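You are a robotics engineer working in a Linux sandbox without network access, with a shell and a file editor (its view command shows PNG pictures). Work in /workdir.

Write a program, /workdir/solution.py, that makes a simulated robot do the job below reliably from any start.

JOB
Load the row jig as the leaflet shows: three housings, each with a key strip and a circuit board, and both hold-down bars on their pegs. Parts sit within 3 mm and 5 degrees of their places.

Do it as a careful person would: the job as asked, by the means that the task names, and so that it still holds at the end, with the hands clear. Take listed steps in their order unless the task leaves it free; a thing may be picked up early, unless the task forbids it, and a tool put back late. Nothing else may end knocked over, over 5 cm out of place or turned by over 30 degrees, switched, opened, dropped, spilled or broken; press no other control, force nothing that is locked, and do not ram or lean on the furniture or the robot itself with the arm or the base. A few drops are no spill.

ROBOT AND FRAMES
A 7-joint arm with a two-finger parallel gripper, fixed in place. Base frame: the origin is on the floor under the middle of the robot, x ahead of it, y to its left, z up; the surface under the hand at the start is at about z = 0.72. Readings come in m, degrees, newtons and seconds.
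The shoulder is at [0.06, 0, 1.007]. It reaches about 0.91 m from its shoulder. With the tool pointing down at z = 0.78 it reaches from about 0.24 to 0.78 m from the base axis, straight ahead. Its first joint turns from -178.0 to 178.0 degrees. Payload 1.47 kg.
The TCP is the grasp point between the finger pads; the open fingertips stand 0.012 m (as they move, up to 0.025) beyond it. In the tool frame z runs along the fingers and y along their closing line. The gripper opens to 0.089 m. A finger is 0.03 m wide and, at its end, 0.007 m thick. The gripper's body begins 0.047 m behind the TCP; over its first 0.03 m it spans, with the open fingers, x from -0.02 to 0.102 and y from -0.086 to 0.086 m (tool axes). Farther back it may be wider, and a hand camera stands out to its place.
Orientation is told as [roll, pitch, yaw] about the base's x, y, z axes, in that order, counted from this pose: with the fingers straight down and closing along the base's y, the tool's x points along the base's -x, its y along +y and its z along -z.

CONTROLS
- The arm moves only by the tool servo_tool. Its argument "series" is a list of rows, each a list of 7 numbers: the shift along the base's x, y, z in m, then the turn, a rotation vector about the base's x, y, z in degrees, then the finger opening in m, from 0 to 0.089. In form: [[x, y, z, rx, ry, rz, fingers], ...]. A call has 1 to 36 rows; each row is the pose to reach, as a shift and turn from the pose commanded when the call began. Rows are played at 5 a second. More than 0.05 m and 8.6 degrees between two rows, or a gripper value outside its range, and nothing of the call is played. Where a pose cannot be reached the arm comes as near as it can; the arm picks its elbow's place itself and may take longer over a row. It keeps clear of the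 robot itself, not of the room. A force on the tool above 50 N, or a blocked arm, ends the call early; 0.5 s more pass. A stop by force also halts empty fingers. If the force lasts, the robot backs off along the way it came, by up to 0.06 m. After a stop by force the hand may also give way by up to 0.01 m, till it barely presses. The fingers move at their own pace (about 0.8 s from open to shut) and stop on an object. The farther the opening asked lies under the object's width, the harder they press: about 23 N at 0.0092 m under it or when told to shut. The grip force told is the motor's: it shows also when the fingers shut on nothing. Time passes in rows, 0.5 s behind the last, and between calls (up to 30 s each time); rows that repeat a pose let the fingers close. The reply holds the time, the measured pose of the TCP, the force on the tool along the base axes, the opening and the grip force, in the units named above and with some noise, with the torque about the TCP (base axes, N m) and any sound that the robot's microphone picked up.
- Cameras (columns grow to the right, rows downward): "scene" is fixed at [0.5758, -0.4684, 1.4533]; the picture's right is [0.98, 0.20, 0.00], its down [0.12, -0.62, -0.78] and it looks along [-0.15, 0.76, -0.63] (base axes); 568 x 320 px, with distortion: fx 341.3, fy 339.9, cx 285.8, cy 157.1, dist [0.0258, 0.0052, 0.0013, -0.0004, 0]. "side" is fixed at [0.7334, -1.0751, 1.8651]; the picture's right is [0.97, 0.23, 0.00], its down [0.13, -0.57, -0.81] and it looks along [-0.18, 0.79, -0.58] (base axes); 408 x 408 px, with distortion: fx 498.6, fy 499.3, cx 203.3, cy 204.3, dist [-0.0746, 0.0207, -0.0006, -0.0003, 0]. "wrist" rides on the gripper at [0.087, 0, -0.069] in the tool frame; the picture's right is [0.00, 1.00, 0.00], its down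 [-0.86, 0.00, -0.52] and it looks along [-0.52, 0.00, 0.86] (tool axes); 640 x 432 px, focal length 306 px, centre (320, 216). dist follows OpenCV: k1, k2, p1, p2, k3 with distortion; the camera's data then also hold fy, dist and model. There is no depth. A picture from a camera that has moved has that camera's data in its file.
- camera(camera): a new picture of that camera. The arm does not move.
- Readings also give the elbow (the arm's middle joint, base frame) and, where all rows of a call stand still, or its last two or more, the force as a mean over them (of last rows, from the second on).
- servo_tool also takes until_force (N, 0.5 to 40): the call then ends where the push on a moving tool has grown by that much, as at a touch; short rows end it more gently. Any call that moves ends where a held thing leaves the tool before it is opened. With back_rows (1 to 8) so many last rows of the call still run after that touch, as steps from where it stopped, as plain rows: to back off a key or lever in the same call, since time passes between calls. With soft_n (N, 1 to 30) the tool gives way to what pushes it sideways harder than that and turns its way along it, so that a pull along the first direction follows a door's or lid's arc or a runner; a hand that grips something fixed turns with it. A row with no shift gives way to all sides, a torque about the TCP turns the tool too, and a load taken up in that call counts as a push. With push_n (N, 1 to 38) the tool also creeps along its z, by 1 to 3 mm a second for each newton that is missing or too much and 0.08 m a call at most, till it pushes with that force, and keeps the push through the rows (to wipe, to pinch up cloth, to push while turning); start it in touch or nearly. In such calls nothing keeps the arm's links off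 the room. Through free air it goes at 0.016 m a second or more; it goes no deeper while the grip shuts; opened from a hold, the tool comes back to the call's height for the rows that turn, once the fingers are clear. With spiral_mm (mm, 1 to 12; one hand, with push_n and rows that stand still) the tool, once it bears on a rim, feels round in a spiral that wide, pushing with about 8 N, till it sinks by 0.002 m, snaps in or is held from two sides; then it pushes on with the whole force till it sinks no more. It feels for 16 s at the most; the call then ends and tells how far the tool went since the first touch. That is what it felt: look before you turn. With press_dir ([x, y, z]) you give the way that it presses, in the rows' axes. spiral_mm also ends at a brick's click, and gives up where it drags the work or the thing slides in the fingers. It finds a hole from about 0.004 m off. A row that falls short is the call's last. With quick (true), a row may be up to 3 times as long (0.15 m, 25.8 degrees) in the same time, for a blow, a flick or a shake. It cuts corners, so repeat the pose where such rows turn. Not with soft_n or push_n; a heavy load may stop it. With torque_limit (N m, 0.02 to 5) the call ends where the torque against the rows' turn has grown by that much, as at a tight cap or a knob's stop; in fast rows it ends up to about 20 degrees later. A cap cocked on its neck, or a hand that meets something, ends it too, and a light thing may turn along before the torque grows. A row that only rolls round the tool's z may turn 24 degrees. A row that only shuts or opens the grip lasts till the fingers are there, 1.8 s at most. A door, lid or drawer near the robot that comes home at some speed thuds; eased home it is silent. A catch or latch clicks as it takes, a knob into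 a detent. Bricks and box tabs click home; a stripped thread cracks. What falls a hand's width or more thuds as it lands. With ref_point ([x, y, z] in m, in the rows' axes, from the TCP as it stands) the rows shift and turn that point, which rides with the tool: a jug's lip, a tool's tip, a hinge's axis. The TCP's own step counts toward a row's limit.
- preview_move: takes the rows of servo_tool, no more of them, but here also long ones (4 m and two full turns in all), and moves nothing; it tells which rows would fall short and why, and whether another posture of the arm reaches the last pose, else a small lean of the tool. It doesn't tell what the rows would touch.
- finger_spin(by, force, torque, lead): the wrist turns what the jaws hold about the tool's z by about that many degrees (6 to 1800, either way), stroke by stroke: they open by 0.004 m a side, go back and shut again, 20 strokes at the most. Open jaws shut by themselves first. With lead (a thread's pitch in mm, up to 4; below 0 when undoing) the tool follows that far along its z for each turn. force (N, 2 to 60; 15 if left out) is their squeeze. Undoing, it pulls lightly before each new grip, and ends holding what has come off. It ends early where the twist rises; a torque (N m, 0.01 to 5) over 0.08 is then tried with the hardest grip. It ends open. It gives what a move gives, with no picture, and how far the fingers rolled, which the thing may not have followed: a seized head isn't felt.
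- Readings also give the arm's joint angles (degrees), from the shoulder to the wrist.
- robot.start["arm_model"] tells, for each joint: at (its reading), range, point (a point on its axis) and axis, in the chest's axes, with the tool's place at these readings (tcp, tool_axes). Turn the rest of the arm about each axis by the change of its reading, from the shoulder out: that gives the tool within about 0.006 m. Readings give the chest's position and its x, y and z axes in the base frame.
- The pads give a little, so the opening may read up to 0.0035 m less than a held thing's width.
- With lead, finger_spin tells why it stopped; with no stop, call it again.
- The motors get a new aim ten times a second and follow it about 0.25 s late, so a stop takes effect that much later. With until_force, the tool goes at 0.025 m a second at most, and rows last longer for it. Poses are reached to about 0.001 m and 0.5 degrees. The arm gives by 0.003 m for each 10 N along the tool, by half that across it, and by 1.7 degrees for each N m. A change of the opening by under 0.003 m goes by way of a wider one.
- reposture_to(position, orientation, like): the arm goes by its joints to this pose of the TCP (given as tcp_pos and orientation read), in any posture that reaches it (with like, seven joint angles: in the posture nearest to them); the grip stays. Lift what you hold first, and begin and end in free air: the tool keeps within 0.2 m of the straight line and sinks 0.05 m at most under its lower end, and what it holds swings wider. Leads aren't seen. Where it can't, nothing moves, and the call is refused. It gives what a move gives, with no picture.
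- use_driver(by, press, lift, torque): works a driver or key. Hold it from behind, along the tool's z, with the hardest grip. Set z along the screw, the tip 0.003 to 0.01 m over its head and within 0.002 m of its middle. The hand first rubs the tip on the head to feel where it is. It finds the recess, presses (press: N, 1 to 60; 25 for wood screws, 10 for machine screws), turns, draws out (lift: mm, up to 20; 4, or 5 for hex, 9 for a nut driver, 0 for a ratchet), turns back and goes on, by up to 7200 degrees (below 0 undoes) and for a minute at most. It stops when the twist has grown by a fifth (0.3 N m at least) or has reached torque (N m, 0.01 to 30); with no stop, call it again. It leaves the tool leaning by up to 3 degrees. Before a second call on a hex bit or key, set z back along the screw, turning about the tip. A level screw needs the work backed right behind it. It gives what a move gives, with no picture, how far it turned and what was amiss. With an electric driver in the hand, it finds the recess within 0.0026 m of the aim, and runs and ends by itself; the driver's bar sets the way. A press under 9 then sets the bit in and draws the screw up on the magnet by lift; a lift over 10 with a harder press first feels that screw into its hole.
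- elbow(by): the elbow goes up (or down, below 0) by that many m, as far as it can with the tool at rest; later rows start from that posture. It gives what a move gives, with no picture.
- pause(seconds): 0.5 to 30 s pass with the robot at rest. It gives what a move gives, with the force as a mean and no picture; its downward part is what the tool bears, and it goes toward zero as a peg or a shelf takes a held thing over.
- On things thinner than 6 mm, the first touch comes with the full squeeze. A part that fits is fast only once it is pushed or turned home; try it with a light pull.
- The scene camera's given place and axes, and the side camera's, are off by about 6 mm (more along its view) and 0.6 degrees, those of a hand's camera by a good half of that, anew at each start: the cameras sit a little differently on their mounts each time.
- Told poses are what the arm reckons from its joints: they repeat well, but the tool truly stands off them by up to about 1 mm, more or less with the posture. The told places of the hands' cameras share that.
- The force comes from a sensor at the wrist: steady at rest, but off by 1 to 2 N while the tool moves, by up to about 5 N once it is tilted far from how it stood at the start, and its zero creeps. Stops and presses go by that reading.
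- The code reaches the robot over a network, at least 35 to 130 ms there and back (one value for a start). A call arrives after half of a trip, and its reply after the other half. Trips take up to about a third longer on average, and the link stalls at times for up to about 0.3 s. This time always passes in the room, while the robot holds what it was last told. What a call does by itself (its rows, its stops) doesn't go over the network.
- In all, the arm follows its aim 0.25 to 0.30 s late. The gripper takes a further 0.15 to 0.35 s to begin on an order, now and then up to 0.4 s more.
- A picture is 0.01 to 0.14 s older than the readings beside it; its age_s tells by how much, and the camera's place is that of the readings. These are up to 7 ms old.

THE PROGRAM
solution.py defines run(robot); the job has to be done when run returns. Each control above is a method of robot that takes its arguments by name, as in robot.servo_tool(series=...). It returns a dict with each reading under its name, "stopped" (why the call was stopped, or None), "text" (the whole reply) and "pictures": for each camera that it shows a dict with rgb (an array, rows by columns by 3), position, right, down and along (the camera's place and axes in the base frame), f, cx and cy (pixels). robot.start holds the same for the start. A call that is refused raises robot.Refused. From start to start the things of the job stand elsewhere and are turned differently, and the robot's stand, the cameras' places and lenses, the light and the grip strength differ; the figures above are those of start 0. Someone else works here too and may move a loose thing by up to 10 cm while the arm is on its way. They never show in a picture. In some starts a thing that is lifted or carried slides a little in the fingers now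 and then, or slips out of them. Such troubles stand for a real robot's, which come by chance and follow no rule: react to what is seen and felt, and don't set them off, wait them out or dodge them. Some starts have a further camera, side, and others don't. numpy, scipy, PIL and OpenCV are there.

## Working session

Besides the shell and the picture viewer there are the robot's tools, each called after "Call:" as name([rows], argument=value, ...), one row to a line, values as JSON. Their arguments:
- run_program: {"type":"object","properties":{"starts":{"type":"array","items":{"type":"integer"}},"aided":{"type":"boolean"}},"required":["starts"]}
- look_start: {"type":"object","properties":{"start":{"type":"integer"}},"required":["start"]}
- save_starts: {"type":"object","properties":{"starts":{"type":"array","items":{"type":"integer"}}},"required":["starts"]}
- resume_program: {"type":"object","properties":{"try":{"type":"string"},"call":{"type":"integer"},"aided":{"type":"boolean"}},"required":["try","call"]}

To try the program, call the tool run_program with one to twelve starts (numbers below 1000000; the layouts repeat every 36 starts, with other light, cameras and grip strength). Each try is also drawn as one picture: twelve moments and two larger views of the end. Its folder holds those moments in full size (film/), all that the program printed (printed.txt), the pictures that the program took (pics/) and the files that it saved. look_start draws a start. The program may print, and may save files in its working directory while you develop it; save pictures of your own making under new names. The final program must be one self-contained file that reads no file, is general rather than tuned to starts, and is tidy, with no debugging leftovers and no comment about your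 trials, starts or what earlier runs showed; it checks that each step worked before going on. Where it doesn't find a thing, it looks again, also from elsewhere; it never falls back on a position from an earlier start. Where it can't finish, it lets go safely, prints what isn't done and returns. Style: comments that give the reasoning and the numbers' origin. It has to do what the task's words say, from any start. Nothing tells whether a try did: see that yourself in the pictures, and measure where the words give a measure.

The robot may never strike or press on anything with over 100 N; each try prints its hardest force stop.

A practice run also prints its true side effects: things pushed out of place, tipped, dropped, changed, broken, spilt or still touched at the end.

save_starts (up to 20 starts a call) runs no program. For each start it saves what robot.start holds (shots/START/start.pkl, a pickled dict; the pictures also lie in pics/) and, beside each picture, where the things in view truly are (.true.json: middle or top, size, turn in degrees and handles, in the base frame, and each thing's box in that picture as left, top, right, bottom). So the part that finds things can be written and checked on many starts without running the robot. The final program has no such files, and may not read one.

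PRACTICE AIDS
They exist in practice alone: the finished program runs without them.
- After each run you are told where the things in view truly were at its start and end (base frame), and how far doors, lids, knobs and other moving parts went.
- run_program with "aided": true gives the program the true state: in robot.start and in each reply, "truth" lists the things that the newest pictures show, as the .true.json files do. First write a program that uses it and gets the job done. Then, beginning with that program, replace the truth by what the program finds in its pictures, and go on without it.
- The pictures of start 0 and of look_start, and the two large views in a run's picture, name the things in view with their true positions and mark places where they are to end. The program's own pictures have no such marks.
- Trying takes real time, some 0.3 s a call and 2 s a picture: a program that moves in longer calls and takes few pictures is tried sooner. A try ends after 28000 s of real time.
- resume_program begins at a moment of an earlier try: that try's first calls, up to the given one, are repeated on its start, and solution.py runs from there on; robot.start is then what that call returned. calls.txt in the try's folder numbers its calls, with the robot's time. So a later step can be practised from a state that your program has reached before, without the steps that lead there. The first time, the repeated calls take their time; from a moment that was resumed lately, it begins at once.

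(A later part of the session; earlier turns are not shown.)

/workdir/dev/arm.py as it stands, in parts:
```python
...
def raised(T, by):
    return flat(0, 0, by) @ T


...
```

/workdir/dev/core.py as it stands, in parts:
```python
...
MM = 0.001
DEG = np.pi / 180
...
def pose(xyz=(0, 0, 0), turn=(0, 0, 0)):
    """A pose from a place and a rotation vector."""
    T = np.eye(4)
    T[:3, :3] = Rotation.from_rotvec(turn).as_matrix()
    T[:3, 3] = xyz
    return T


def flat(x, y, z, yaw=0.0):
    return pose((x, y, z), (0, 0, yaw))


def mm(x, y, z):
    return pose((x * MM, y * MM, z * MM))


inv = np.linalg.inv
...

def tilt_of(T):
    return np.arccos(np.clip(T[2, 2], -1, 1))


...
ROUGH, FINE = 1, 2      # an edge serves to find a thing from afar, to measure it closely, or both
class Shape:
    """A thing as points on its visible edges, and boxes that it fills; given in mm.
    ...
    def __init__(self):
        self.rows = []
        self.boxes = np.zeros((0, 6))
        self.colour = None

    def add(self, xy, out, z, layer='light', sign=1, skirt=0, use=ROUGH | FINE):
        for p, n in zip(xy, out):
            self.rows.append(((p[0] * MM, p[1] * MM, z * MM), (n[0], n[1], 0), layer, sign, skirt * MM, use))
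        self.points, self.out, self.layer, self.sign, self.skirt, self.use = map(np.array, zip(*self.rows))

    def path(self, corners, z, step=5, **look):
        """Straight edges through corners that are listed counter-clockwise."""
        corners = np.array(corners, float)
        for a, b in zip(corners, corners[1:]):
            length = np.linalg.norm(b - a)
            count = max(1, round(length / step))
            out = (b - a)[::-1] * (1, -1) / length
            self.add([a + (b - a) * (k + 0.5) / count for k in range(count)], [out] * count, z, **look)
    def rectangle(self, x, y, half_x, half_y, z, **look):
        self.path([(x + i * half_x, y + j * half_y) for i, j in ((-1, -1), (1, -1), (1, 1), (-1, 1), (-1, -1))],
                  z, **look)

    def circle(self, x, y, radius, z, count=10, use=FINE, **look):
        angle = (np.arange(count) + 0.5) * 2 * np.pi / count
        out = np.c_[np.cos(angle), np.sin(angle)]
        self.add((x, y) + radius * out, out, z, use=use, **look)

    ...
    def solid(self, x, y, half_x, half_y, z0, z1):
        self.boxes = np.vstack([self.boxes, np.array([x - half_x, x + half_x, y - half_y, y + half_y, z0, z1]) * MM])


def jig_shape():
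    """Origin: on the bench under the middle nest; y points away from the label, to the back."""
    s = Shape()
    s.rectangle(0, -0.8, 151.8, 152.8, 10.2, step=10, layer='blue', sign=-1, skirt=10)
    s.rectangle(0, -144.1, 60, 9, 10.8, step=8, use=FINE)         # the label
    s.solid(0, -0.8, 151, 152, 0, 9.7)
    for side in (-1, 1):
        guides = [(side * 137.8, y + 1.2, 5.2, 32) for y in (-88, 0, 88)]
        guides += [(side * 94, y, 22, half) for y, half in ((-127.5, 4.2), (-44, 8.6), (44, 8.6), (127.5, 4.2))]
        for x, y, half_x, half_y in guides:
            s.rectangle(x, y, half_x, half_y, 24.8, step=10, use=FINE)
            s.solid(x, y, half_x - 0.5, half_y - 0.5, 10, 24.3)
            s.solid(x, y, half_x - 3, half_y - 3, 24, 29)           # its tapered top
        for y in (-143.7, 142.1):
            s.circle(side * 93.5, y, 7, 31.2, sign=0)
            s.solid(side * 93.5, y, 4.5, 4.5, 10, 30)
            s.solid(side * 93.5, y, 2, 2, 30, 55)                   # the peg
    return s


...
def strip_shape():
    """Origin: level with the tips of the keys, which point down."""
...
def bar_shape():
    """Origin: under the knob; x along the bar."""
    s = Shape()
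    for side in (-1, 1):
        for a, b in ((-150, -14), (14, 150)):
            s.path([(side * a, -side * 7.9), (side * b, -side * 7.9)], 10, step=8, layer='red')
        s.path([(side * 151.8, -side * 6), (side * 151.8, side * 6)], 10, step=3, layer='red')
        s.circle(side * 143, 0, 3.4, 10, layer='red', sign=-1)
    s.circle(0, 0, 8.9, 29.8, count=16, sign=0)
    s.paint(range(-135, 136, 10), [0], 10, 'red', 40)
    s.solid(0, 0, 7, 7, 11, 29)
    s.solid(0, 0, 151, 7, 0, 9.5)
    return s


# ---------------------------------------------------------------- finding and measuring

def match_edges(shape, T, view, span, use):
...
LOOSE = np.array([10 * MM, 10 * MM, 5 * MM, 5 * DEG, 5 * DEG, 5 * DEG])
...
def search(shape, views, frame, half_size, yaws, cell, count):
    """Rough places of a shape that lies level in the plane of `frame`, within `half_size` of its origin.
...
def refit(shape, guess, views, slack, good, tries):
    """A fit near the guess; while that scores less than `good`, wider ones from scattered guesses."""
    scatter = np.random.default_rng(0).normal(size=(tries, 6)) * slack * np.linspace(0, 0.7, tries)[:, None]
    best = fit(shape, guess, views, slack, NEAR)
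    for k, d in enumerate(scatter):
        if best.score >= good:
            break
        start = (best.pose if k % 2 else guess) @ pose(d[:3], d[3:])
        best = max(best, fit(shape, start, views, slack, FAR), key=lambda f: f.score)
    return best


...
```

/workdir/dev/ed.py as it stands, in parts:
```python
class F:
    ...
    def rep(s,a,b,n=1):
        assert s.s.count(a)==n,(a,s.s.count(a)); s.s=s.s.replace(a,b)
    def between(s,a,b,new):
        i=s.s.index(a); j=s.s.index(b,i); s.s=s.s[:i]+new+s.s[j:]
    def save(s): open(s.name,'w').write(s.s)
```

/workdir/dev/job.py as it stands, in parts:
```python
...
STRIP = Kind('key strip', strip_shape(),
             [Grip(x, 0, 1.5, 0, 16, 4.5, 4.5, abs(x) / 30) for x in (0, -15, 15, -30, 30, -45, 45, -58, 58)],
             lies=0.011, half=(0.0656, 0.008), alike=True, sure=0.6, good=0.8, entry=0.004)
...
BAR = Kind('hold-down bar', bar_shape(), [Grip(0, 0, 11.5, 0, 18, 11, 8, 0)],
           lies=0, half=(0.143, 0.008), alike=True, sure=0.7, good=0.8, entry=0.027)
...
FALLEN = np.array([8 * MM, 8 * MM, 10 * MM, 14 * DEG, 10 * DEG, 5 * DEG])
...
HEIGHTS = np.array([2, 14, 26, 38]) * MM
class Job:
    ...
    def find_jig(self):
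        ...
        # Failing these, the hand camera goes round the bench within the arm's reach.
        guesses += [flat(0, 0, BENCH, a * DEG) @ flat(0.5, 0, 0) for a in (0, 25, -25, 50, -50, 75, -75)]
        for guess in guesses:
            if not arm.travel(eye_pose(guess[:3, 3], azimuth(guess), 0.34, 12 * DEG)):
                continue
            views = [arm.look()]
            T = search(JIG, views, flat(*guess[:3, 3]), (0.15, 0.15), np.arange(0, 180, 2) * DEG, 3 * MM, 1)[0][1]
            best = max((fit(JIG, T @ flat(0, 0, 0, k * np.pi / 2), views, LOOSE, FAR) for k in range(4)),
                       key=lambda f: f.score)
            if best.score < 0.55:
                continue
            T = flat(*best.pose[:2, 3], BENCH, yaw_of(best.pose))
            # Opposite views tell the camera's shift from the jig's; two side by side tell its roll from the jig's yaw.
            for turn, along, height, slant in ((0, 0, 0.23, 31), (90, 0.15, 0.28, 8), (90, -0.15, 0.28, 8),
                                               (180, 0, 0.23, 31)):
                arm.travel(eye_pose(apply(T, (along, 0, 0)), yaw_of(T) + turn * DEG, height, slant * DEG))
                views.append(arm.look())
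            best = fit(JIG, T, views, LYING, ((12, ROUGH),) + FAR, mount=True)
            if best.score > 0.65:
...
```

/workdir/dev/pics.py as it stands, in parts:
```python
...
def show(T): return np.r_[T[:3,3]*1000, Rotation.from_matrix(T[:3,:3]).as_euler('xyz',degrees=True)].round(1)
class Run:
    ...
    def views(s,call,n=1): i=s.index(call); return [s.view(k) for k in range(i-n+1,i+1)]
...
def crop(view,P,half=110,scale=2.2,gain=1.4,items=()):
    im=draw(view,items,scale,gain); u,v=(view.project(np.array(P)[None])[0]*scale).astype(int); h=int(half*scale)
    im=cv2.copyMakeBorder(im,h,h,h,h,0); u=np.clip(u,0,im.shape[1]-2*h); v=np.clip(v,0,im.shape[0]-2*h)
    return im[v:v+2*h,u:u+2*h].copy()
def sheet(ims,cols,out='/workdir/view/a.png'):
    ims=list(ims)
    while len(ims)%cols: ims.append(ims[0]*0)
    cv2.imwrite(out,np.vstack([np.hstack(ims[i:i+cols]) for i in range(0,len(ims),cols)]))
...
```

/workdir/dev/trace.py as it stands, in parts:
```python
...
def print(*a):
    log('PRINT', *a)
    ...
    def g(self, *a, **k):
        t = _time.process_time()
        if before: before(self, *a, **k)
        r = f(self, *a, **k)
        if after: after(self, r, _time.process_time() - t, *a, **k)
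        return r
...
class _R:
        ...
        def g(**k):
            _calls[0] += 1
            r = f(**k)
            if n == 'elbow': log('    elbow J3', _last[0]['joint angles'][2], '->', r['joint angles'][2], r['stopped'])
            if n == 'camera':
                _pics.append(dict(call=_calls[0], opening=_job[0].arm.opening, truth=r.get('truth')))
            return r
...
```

View /workdir/view/a.png

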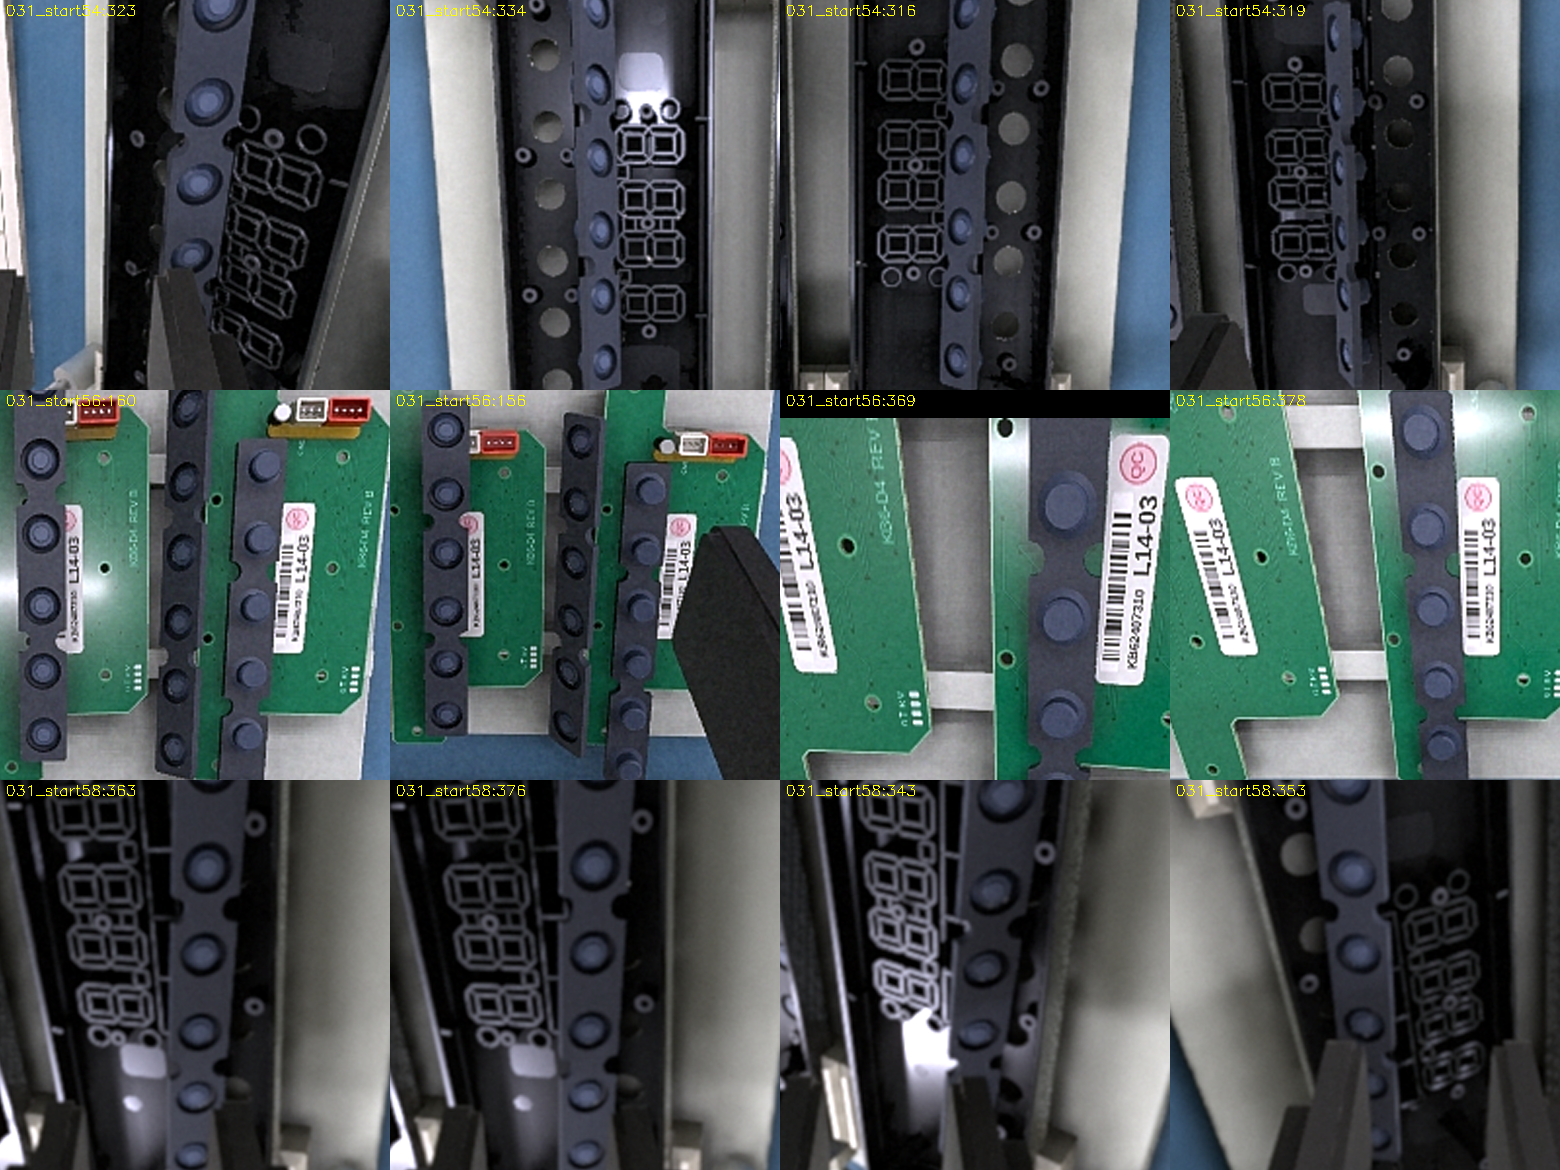

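```bash
cd /workdir/dev; cp core.py core_v3.py; cp job.py job_v3.py; cp arm.py arm_v3.py; cat ed.py; python3 - <<'E'
from ed import F
f=F('core.py')
f.rep('''def tilt_of(T):''','''def roll_of(T):
    return np.arctan2(T[2, 1], T[2, 2])


def rolled(T, angle):
    """Strips and bars roll about their long axis, which lies 5 mm over their origin."""
    return T @ mm(0, 0, 5) @ pose(turn=(angle, 0, 0)) @ mm(0, 0, -5)


def tilt_of(T):''')
f.rep('''        self.colour = None

''','''        self.colour = None
        self.sides = [(np.eye(4), self)]

    def other_side(self, *turns):
        """A new shape for what this one shows when it lies on another side: the side on which z points up
        in a frame that is turned by one of these (yaw, roll), in degrees."""
        side = Shape()
        self.sides += [(flat(0, 0, 0, yaw * DEG) @ pose(turn=(roll * DEG, 0, 0)), side) for yaw, roll in turns]
        return side

    def upper_side(self, T):
        return max(self.sides, key=lambda side: (T @ side[0])[2, 2])

''')
f.rep('''    s = Shape()
    s.rectangle(0, 0, 65.6, 8, 8.7, layer='violet', use=ROUGH)
    for side in (-1, 1):
        for a, b in ((-63, -28), (-18, 18), (28, 63)):              # the edge between the notches
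            s.path([(side * a, -side * 8), (side * b, -side * 8)], 8.7, sign=0, skirt=2, use=FINE)
        s.path([(side * 65.6, -side * 6), (side * 65.6, side * 6)], 8.7, step=3, sign=0, skirt=2, use=FINE)
        for x in (11.4, 33.45, 56.1):                               # the hollows behind the keys
            s.circle(side * x, 0, 6.15, 8.8, count=12, sign=-1)
''','''    s = Shape()
    keys = s.other_side((0, 180))
    for face, z in ((s, 8.7), (keys, -6.5)):
        face.rectangle(0, 0, 65.6, 8, z, layer='violet', use=ROUGH)
        for side in (-1, 1):
            for a, b in ((-63, -28), (-18, 18), (28, 63)):          # the edge between the notches
                face.path([(side * a, -side * 8), (side * b, -side * 8)], z, sign=0, skirt=2, use=FINE)
            face.path([(side * 65.6, -side * 6), (side * 65.6, side * 6)], z, step=3, sign=0, skirt=2, use=FINE)
    for x in (-56.1, -33.45, -11.4, 11.4, 33.45, 56.1):
        s.circle(x, 0, 6.15, 8.8, count=12, sign=-1)                # the hollow behind a key
        keys.circle(x, 0, 4.7, 0, count=12)
''')
f.rep('''    s.solid(0, 0, 151, 7, 0, 9.5)
    return s
''','''    s.solid(0, 0, 151, 7, 0, 9.5)
    tipped = s.other_side((0, 90), (180, 90))
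    tipped.rectangle(0, 5, 151.8, 5, 7.9, step=8, layer='red')
    tipped.path([(8.9, 15), (8.9, 29.8), (-8.9, 29.8), (-8.9, 15)], 0, step=1.5, sign=0, use=FINE)      # the knob
    return s
''')
f.rep('''    scatter = np.random.default_rng(0).normal(size=(tries, 6)) * slack * np.linspace(0, 0.7, tries)[:, None]
''','''    frame, shape = shape.upper_side(guess)
    guess = guess @ frame
    scatter = np.random.default_rng(0).normal(size=(tries, 6)) * slack * np.linspace(0, 0.7, tries)[:, None]
''')
f.rep('''key=lambda f: f.score)
    return best
''','''key=lambda f: f.score)
    return best._replace(pose=best.pose @ inv(frame))
''')
f.save()
E
cat > t20.py <<'E'
from pics import *
# fits of the rolled models on known cases
cases=[('032_start53',763,BAR,369,4,90),('032_start53',753,BAR,-45,0,90),('032_start56',981,BAR,290,0,90),('032_start58',536,BAR,-45,0,90),('032_start51',620,BAR,-72,0,90),
('031_start56',160,STRIP,257,-105,0),('031_start56',160,STRIP,257,-86,0),('031_start54',321,STRIP,10,97,0)]
ims=[]
for run,call,kind,u,v,yaw in cases:
    r=Run(run); views=r.views(call,3)
    C=r.J@flat(u*MM,v*MM,0)
    hits=sorted((h for z in HEIGHTS for h in search(kind.shape,views,raised(C,z),(0.03,0.012) if kind is STRIP else (0.04,0.03),np.arange(0,180,2)*DEG,2*MM,1)),key=lambda h:-h[0])
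    print(run,call,[(round(float(s),2),show(inv(r.J)@T)[[0,1,2,5]].tolist()) for s,T in hits[:2]])
    T=hits[0][1]; res=[]
    for roll in ((0,90,-90) if kind is BAR else (0,55,-55,180)):
        f=refit(kind.shape,rolled(T,roll*DEG),views,LOOSE,0.8,1); g=refit(kind.shape,rolled(T,roll*DEG),views,FALLEN,0.8,6)
        print('   ',roll,'%.2f'%f.score,show(inv(r.J)@f.pose),'%.2f'%g.score,show(inv(r.J)@g.pose)); res+=[f,g]
    f=max(res,key=lambda f:f.score); F_,sh=kind.shape.upper_side(f.pose)
    ims.append(crop(views[1],f.pose[:3,3],60,3.2,1.3,[(sh,f.pose@F_)]))
sheet(ims,4)
E
python3 t20.py
```

```text
class F:
    def __init__(s,name): s.name='/workdir/dev/'+name; s.s=open(s.name).read()
    def rep(s,a,b,n=1):
        assert s.s.count(a)==n,(a,s.s.count(a)); s.s=s.s.replace(a,b)
    def between(s,a,b,new):
        i=s.s.index(a); j=s.s.index(b,i); s.s=s.s[:i]+new+s.s[j:]
    def save(s): open(s.name,'w').write(s.s)
032_start53 763 [(0.8, [373.0, 8.0, 2.0, 90.0]), (0.74, [373.0, 8.0, 14.0, 90.0])]
    0 0.35 [370.4   9.4  -5.    6.6   0.   90. ] 0.59 [366.5   6.5   3.7  47.1   0.1  90. ]
    90 0.94 [368.5   8.6   8.9  86.9  -0.   90. ] 0.94 [368.5   8.6   8.9  86.6  -0.   90. ]
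    -90 0.74 [378.3   8.5   9.3 -91.9  -0.   90. ] 0.74 [378.3   8.5   9.3 -92.1  -0.   90. ]
032_start53 753 [(0.74, [-65.0, 2.0, 38.0, 90.0]), (0.72, [-69.0, -6.0, 26.0, 90.0])]
    0 0.53 [-63.7   1.5  36.5  -1.1   0.   90. ] 0.53 [-61.5  -1.2  39.5 -20.7  -0.   89.9]
    90 0.89 [-72.    0.9  38.9  90.9  -0.2  90. ] 0.89 [-72.    0.9  38.9  91.2  -0.2  90. ]
    -90 0.73 [-62.5   2.1  38.6 -85.3   0.1  90. ] 0.78 [-61.9  21.6  38.7 -90.   -0.1  90. ]
032_start56 981 [(0.74, [268.0, 4.0, 14.0, 90.0]), (0.73, [266.0, -8.0, 2.0, 90.0])]
    0 0.49 [271.4  -0.5  16.3  -4.5  -1.8  90. ] 0.66 [259.4   2.4  12.   57.7  -1.5  90. ]
    90 0.78 [262.9  -0.8  17.1  91.8  -1.7  90. ] 0.78 [262.9  -0.7  17.1  91.9  -1.7  90. ]
    -90 0.81 [272.1   3.3  16.4 -82.7  -1.6  90. ] 0.81 [271.9   3.3  16.2 -81.5  -1.6  90. ]
032_start58 536 [(0.74, [-33.0, 0.1, 38.0, 90.0]), (0.73, [-35.0, -8.0, 26.0, 90.0])]
    0 0.47 [-31.3   0.   37.1  -3.3   0.1  90.2] 0.61 [-42.2  -2.5  32.4  52.5   0.1  90.3]
    90 0.83 [-39.1  -0.2  38.1  89.6   0.   90.3] 0.83 [-39.   -0.2  38.   89.2   0.   90.3]
    -90 0.77 [-29.8  -1.7  37.3 -85.5  -0.3  90.3] 0.77 [-30.1  -1.8  37.1 -83.7  -0.3  90.3]
032_start51 620 [(0.83, [-68.0, 10.0, 26.0, 90.0]), (0.79, [-68.0, 2.0, 38.0, 90.0])]
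    0 0.86 [-72.    2.1  35.1  32.1  -0.1  89.5] 0.86 [-72.4   2.1  35.4  34.7  -0.1  89.5]
    90 0.46 [-70.6  -1.9  41.6  75.7  -0.1  89.5] 0.54 [-76.8   1.1  40.9 116.7  -0.2  89.5]
    -90 0.45 [-60.9   4.2  31.1 -90.   -0.1  89.5] 0.50 [-62.1  -0.8  41.1 -93.7   0.   89.5]
031_start56 160 [(0.57, [239.0, -105.0, 14.0, -0.0]), (0.55, [237.0, -109.0, 2.0, -0.0])]
    0 0.57 [ 237.6 -104.9   11.7    6.9    0.1   -0.5] 0.58 [ 237.7 -104.8   11.7    7.5    0.1   -0.5]
    55 0.30 [ 237.1 -101.8   19.6   46.9   -0.5   -0. ] 0.60 [ 237.8 -104.6   12.     8.7   -0.    -0.4]
    -55 0.37 [ 239.5 -110.3   19.5  -54.2   -0.5   -0.1] 0.58 [ 237.8 -104.7   11.8    7.9    0.    -0.4]
    180 0.77 [ 239.  -106.2   24.3  176.5    0.4   -0.7] 0.78 [ 238.9 -106.2   24.2  175.9    0.4   -0.7]
031_start56 160 [(0.53, [255.0, -80.0, 14.0, -0.0]), (0.47, [255.0, -84.0, 2.0, -0.0])]
    0 0.65 [256.5 -80.6  15.   -3.    0.2  -0.3] 0.86 [256.7 -86.3  16.8 -43.4  -0.2  -0.1]
    55 0.44 [258.9 -75.8  21.4  54.6   0.3  -0.4] 0.56 [256.9 -77.   15.7  12.7  -0.5  -0.1]
    -55 0.80 [256.8 -86.6  17.7 -50.8  -0.4  -0.1] 0.84 [256.8 -86.5  17.3 -47.4  -0.2  -0.1]
    180 0.65 [ 256.8  -80.4   23.4 -175.9   -0.    -0.2] 0.64 [ 256.8  -80.5   23.3 -175.2    0.1   -0.3]
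031_start54 321 [(0.38, [10.0, 93.0, 14.0, -0.0]), (0.36, [8.0, 90.9, 26.0, -0.0])]
    0 0.42 [ 9.5 93.6 16.7  2.5  0.3 -0.1] 0.81 [ 9.7 97.  25.2 50.6  0.  -0.2]
    55 0.81 [ 9.7 97.  25.2 51.   0.  -0.2] 0.81 [ 9.7 97.  25.2 50.9 -0.  -0.2]
    -55 0.40 [  9.8  88.8  14.6 -30.    0.1  -0.2] 0.48 [  8.7  89.3  14.9 -25.7   1.   -0. ]
    180 0.55 [ 10.1  93.3  26.6 172.   -0.8  -0. ] 0.56 [ 10.2  93.5  26.7 170.7  -0.7  -0. ]
```

View /workdir/view/a.png

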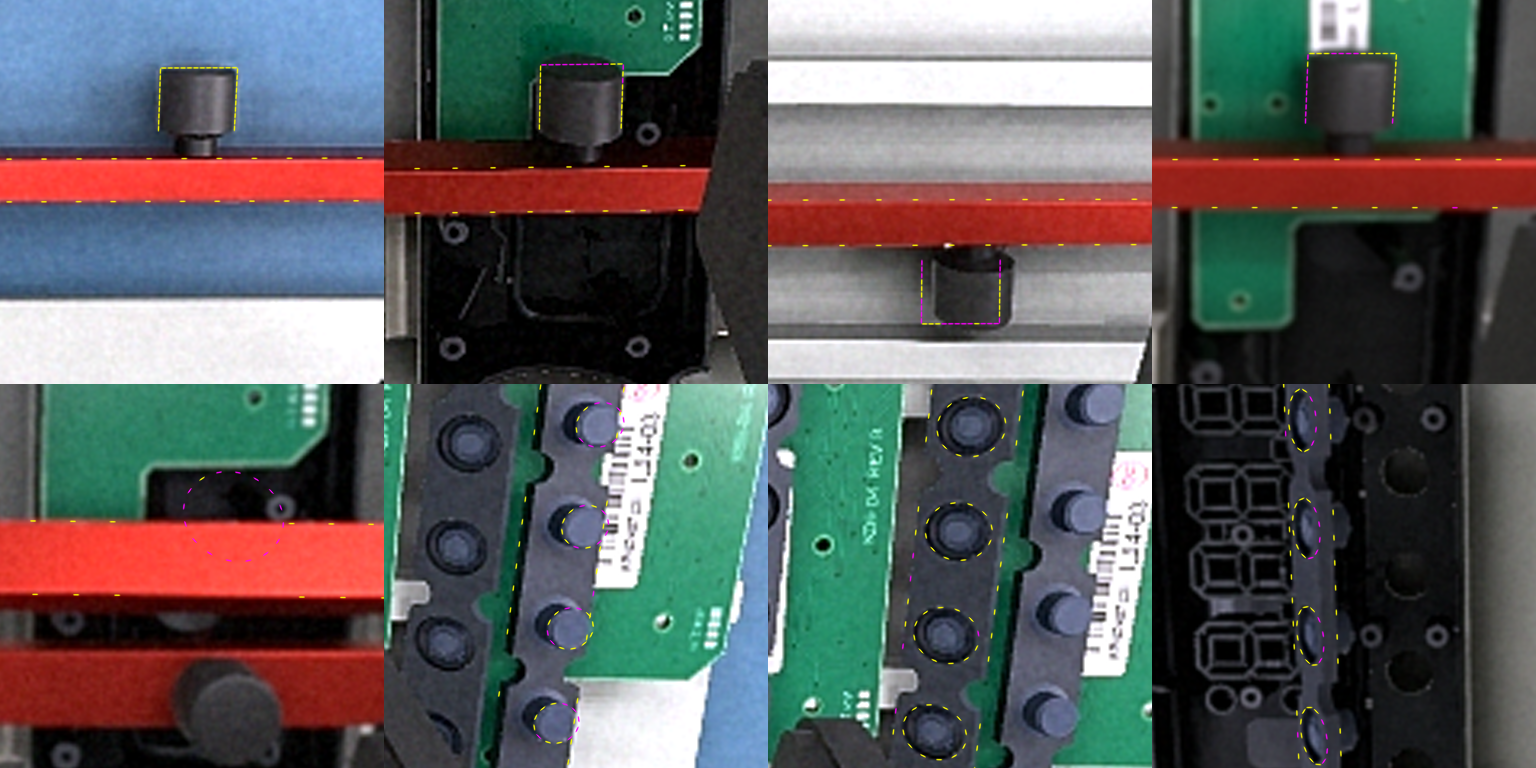

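```bash
cd /workdir/dev; python3 - <<'E'
from ed import F
f=F('core.py')
f.between("    tipped.rectangle(","    return s",'''    for side in (-1, 1):
        tipped.path([(-150 * side, 5 - 5 * side), (150 * side, 5 - 5 * side)], 7.9, step=12, layer='red')
        tipped.path([(151.8 * side, 5 - 4 * side), (151.8 * side, 5 + 4 * side)], 7.9, step=1.5, layer='red')
        # The knob's flanks tell which way it has tipped, so they get many points.
        tipped.path([(8.9 * side, 17), (8.9 * side, 28)], 0, step=0.7, sign=0, use=FINE)
''')
f.save()
E
cat > t21.py <<'E'
from pics import *
r=Run('031_start56')
T0=r.J@pose(np.array([239,-106.2,24.3])*MM,(np.pi,0,0))
for call in (160,378):
  views=r.views(call,3)
  for rad in (3.6,3.9,4.2,4.5):
    out=[]
    for z in (-1,-0.5,0,0.5,1):
        s=strip_shape(); k=s.sides[1][1]; k.rows=k.rows[:-72]
        for x in (-56.1, -33.45, -11.4, 11.4, 33.45, 56.1): k.circle(x,0,rad,z,count=12)
        f=refit(s,T0,views,LOOSE,0.95,3); out.append('%.2f z%.1f r%.0f'%(f.score,show(inv(r.J)@f.pose)[2],show(inv(r.J)@f.pose)[3]))
    print(call,rad,out)
E
python3 t21.py; python3 t20.py | head -16
```

```text
160 3.6 ['0.77 z25.3 r178', '0.79 z24.9 r176', '0.77 z24.3 r175', '0.79 z23.9 r174', '0.80 z23.6 r173']
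160 3.9 ['0.79 z25.3 r178', '0.78 z24.8 r177', '0.78 z24.2 r175', '0.79 z23.9 r174', '0.79 z23.6 r173']
160 4.2 ['0.78 z25.0 r179', '0.77 z24.5 r176', '0.78 z24.1 r175', '0.79 z23.9 r174', '0.81 z23.6 r173']
160 4.5 ['0.77 z25.1 r179', '0.76 z24.5 r177', '0.76 z24.3 r176', '0.79 z23.9 r174', '0.79 z23.7 r174']
378 3.6 ['0.84 z26.5 r-179', '0.86 z26.0 r-178', '0.85 z25.5 r-178', '0.82 z25.0 r-177', '0.82 z24.6 r-177']
378 3.9 ['0.83 z26.5 r-178', '0.85 z26.0 r-178', '0.84 z25.5 r-177', '0.82 z24.9 r-177', '0.82 z24.5 r-177']
378 4.2 ['0.80 z26.4 r-178', '0.83 z26.0 r-177', '0.81 z25.4 r-177', '0.78 z24.9 r-176', '0.79 z24.5 r-176']
378 4.5 ['0.78 z26.4 r-177', '0.82 z25.9 r-177', '0.80 z25.4 r-176', '0.76 z24.9 r-176', '0.77 z24.4 r-176']
032_start53 763 [(0.8, [373.0, 8.0, 2.0, 90.0]), (0.74, [373.0, 8.0, 14.0, 90.0])]
    0 0.35 [370.4   9.4  -5.    6.6   0.   90. ] 0.59 [366.5   6.5   3.7  47.1   0.1  90. ]
    90 1.00 [368.4   8.5   9.   87.5  -0.   90. ] 1.00 [368.4   8.5   8.9  87.2  -0.   90. ]
    -90 0.64 [378.2   8.4   9.2 -91.1  -0.1  90. ] 0.64 [378.4   8.4   9.3 -92.5  -0.1  90. ]
032_start53 753 [(0.74, [-65.0, 2.0, 38.0, 90.0]), (0.72, [-69.0, -6.0, 26.0, 90.0])]
    0 0.53 [-63.7   1.5  36.5  -1.1   0.   90. ] 0.53 [-61.5  -1.2  39.5 -20.7  -0.   89.9]
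    90 0.95 [-71.7   0.8  38.5  88.8  -0.2  90. ] 0.95 [-71.7   0.8  38.5  88.5  -0.2  90. ]
    -90 0.69 [-61.5   3.5  38.7 -93.5   0.8  90.2] 0.72 [-61.1   3.5  39.  -96.6   0.8  90.2]
032_start56 981 [(0.74, [268.0, 4.0, 14.0, 90.0]), (0.73, [266.0, -8.0, 2.0, 90.0])]
    0 0.49 [271.4  -0.5  16.3  -4.5  -1.8  90. ] 0.66 [259.4   2.4  12.   57.7  -1.5  90. ]
    90 0.58 [263.   -0.5  17.1  90.9  -1.6  90. ] 0.59 [262.7  -0.6  17.3  92.9  -1.7  90. ]
    -90 0.98 [272.9  -0.1  17.  -88.3  -1.4  90. ] 0.98 [272.8  -0.   16.9 -87.4  -1.4  90. ]
032_start58 536 [(0.74, [-33.0, 0.1, 38.0, 90.0]), (0.73, [-35.0, -8.0, 26.0, 90.0])]
    0 0.47 [-31.3   0.   37.1  -3.3   0.1  90.2] 0.61 [-42.2  -2.5  32.4  52.5   0.1  90.3]
    90 0.84 [-39.2  -0.2  38.3  90.3  -0.1  90.3] 0.84 [-39.2  -0.2  38.3  90.4  -0.1  90.3]
    -90 0.80 [-29.7  -1.8  37.8 -85.5  -0.7  90.2] 0.80 [-30.1  -1.8  37.5 -83.3  -0.8  90.2]
```

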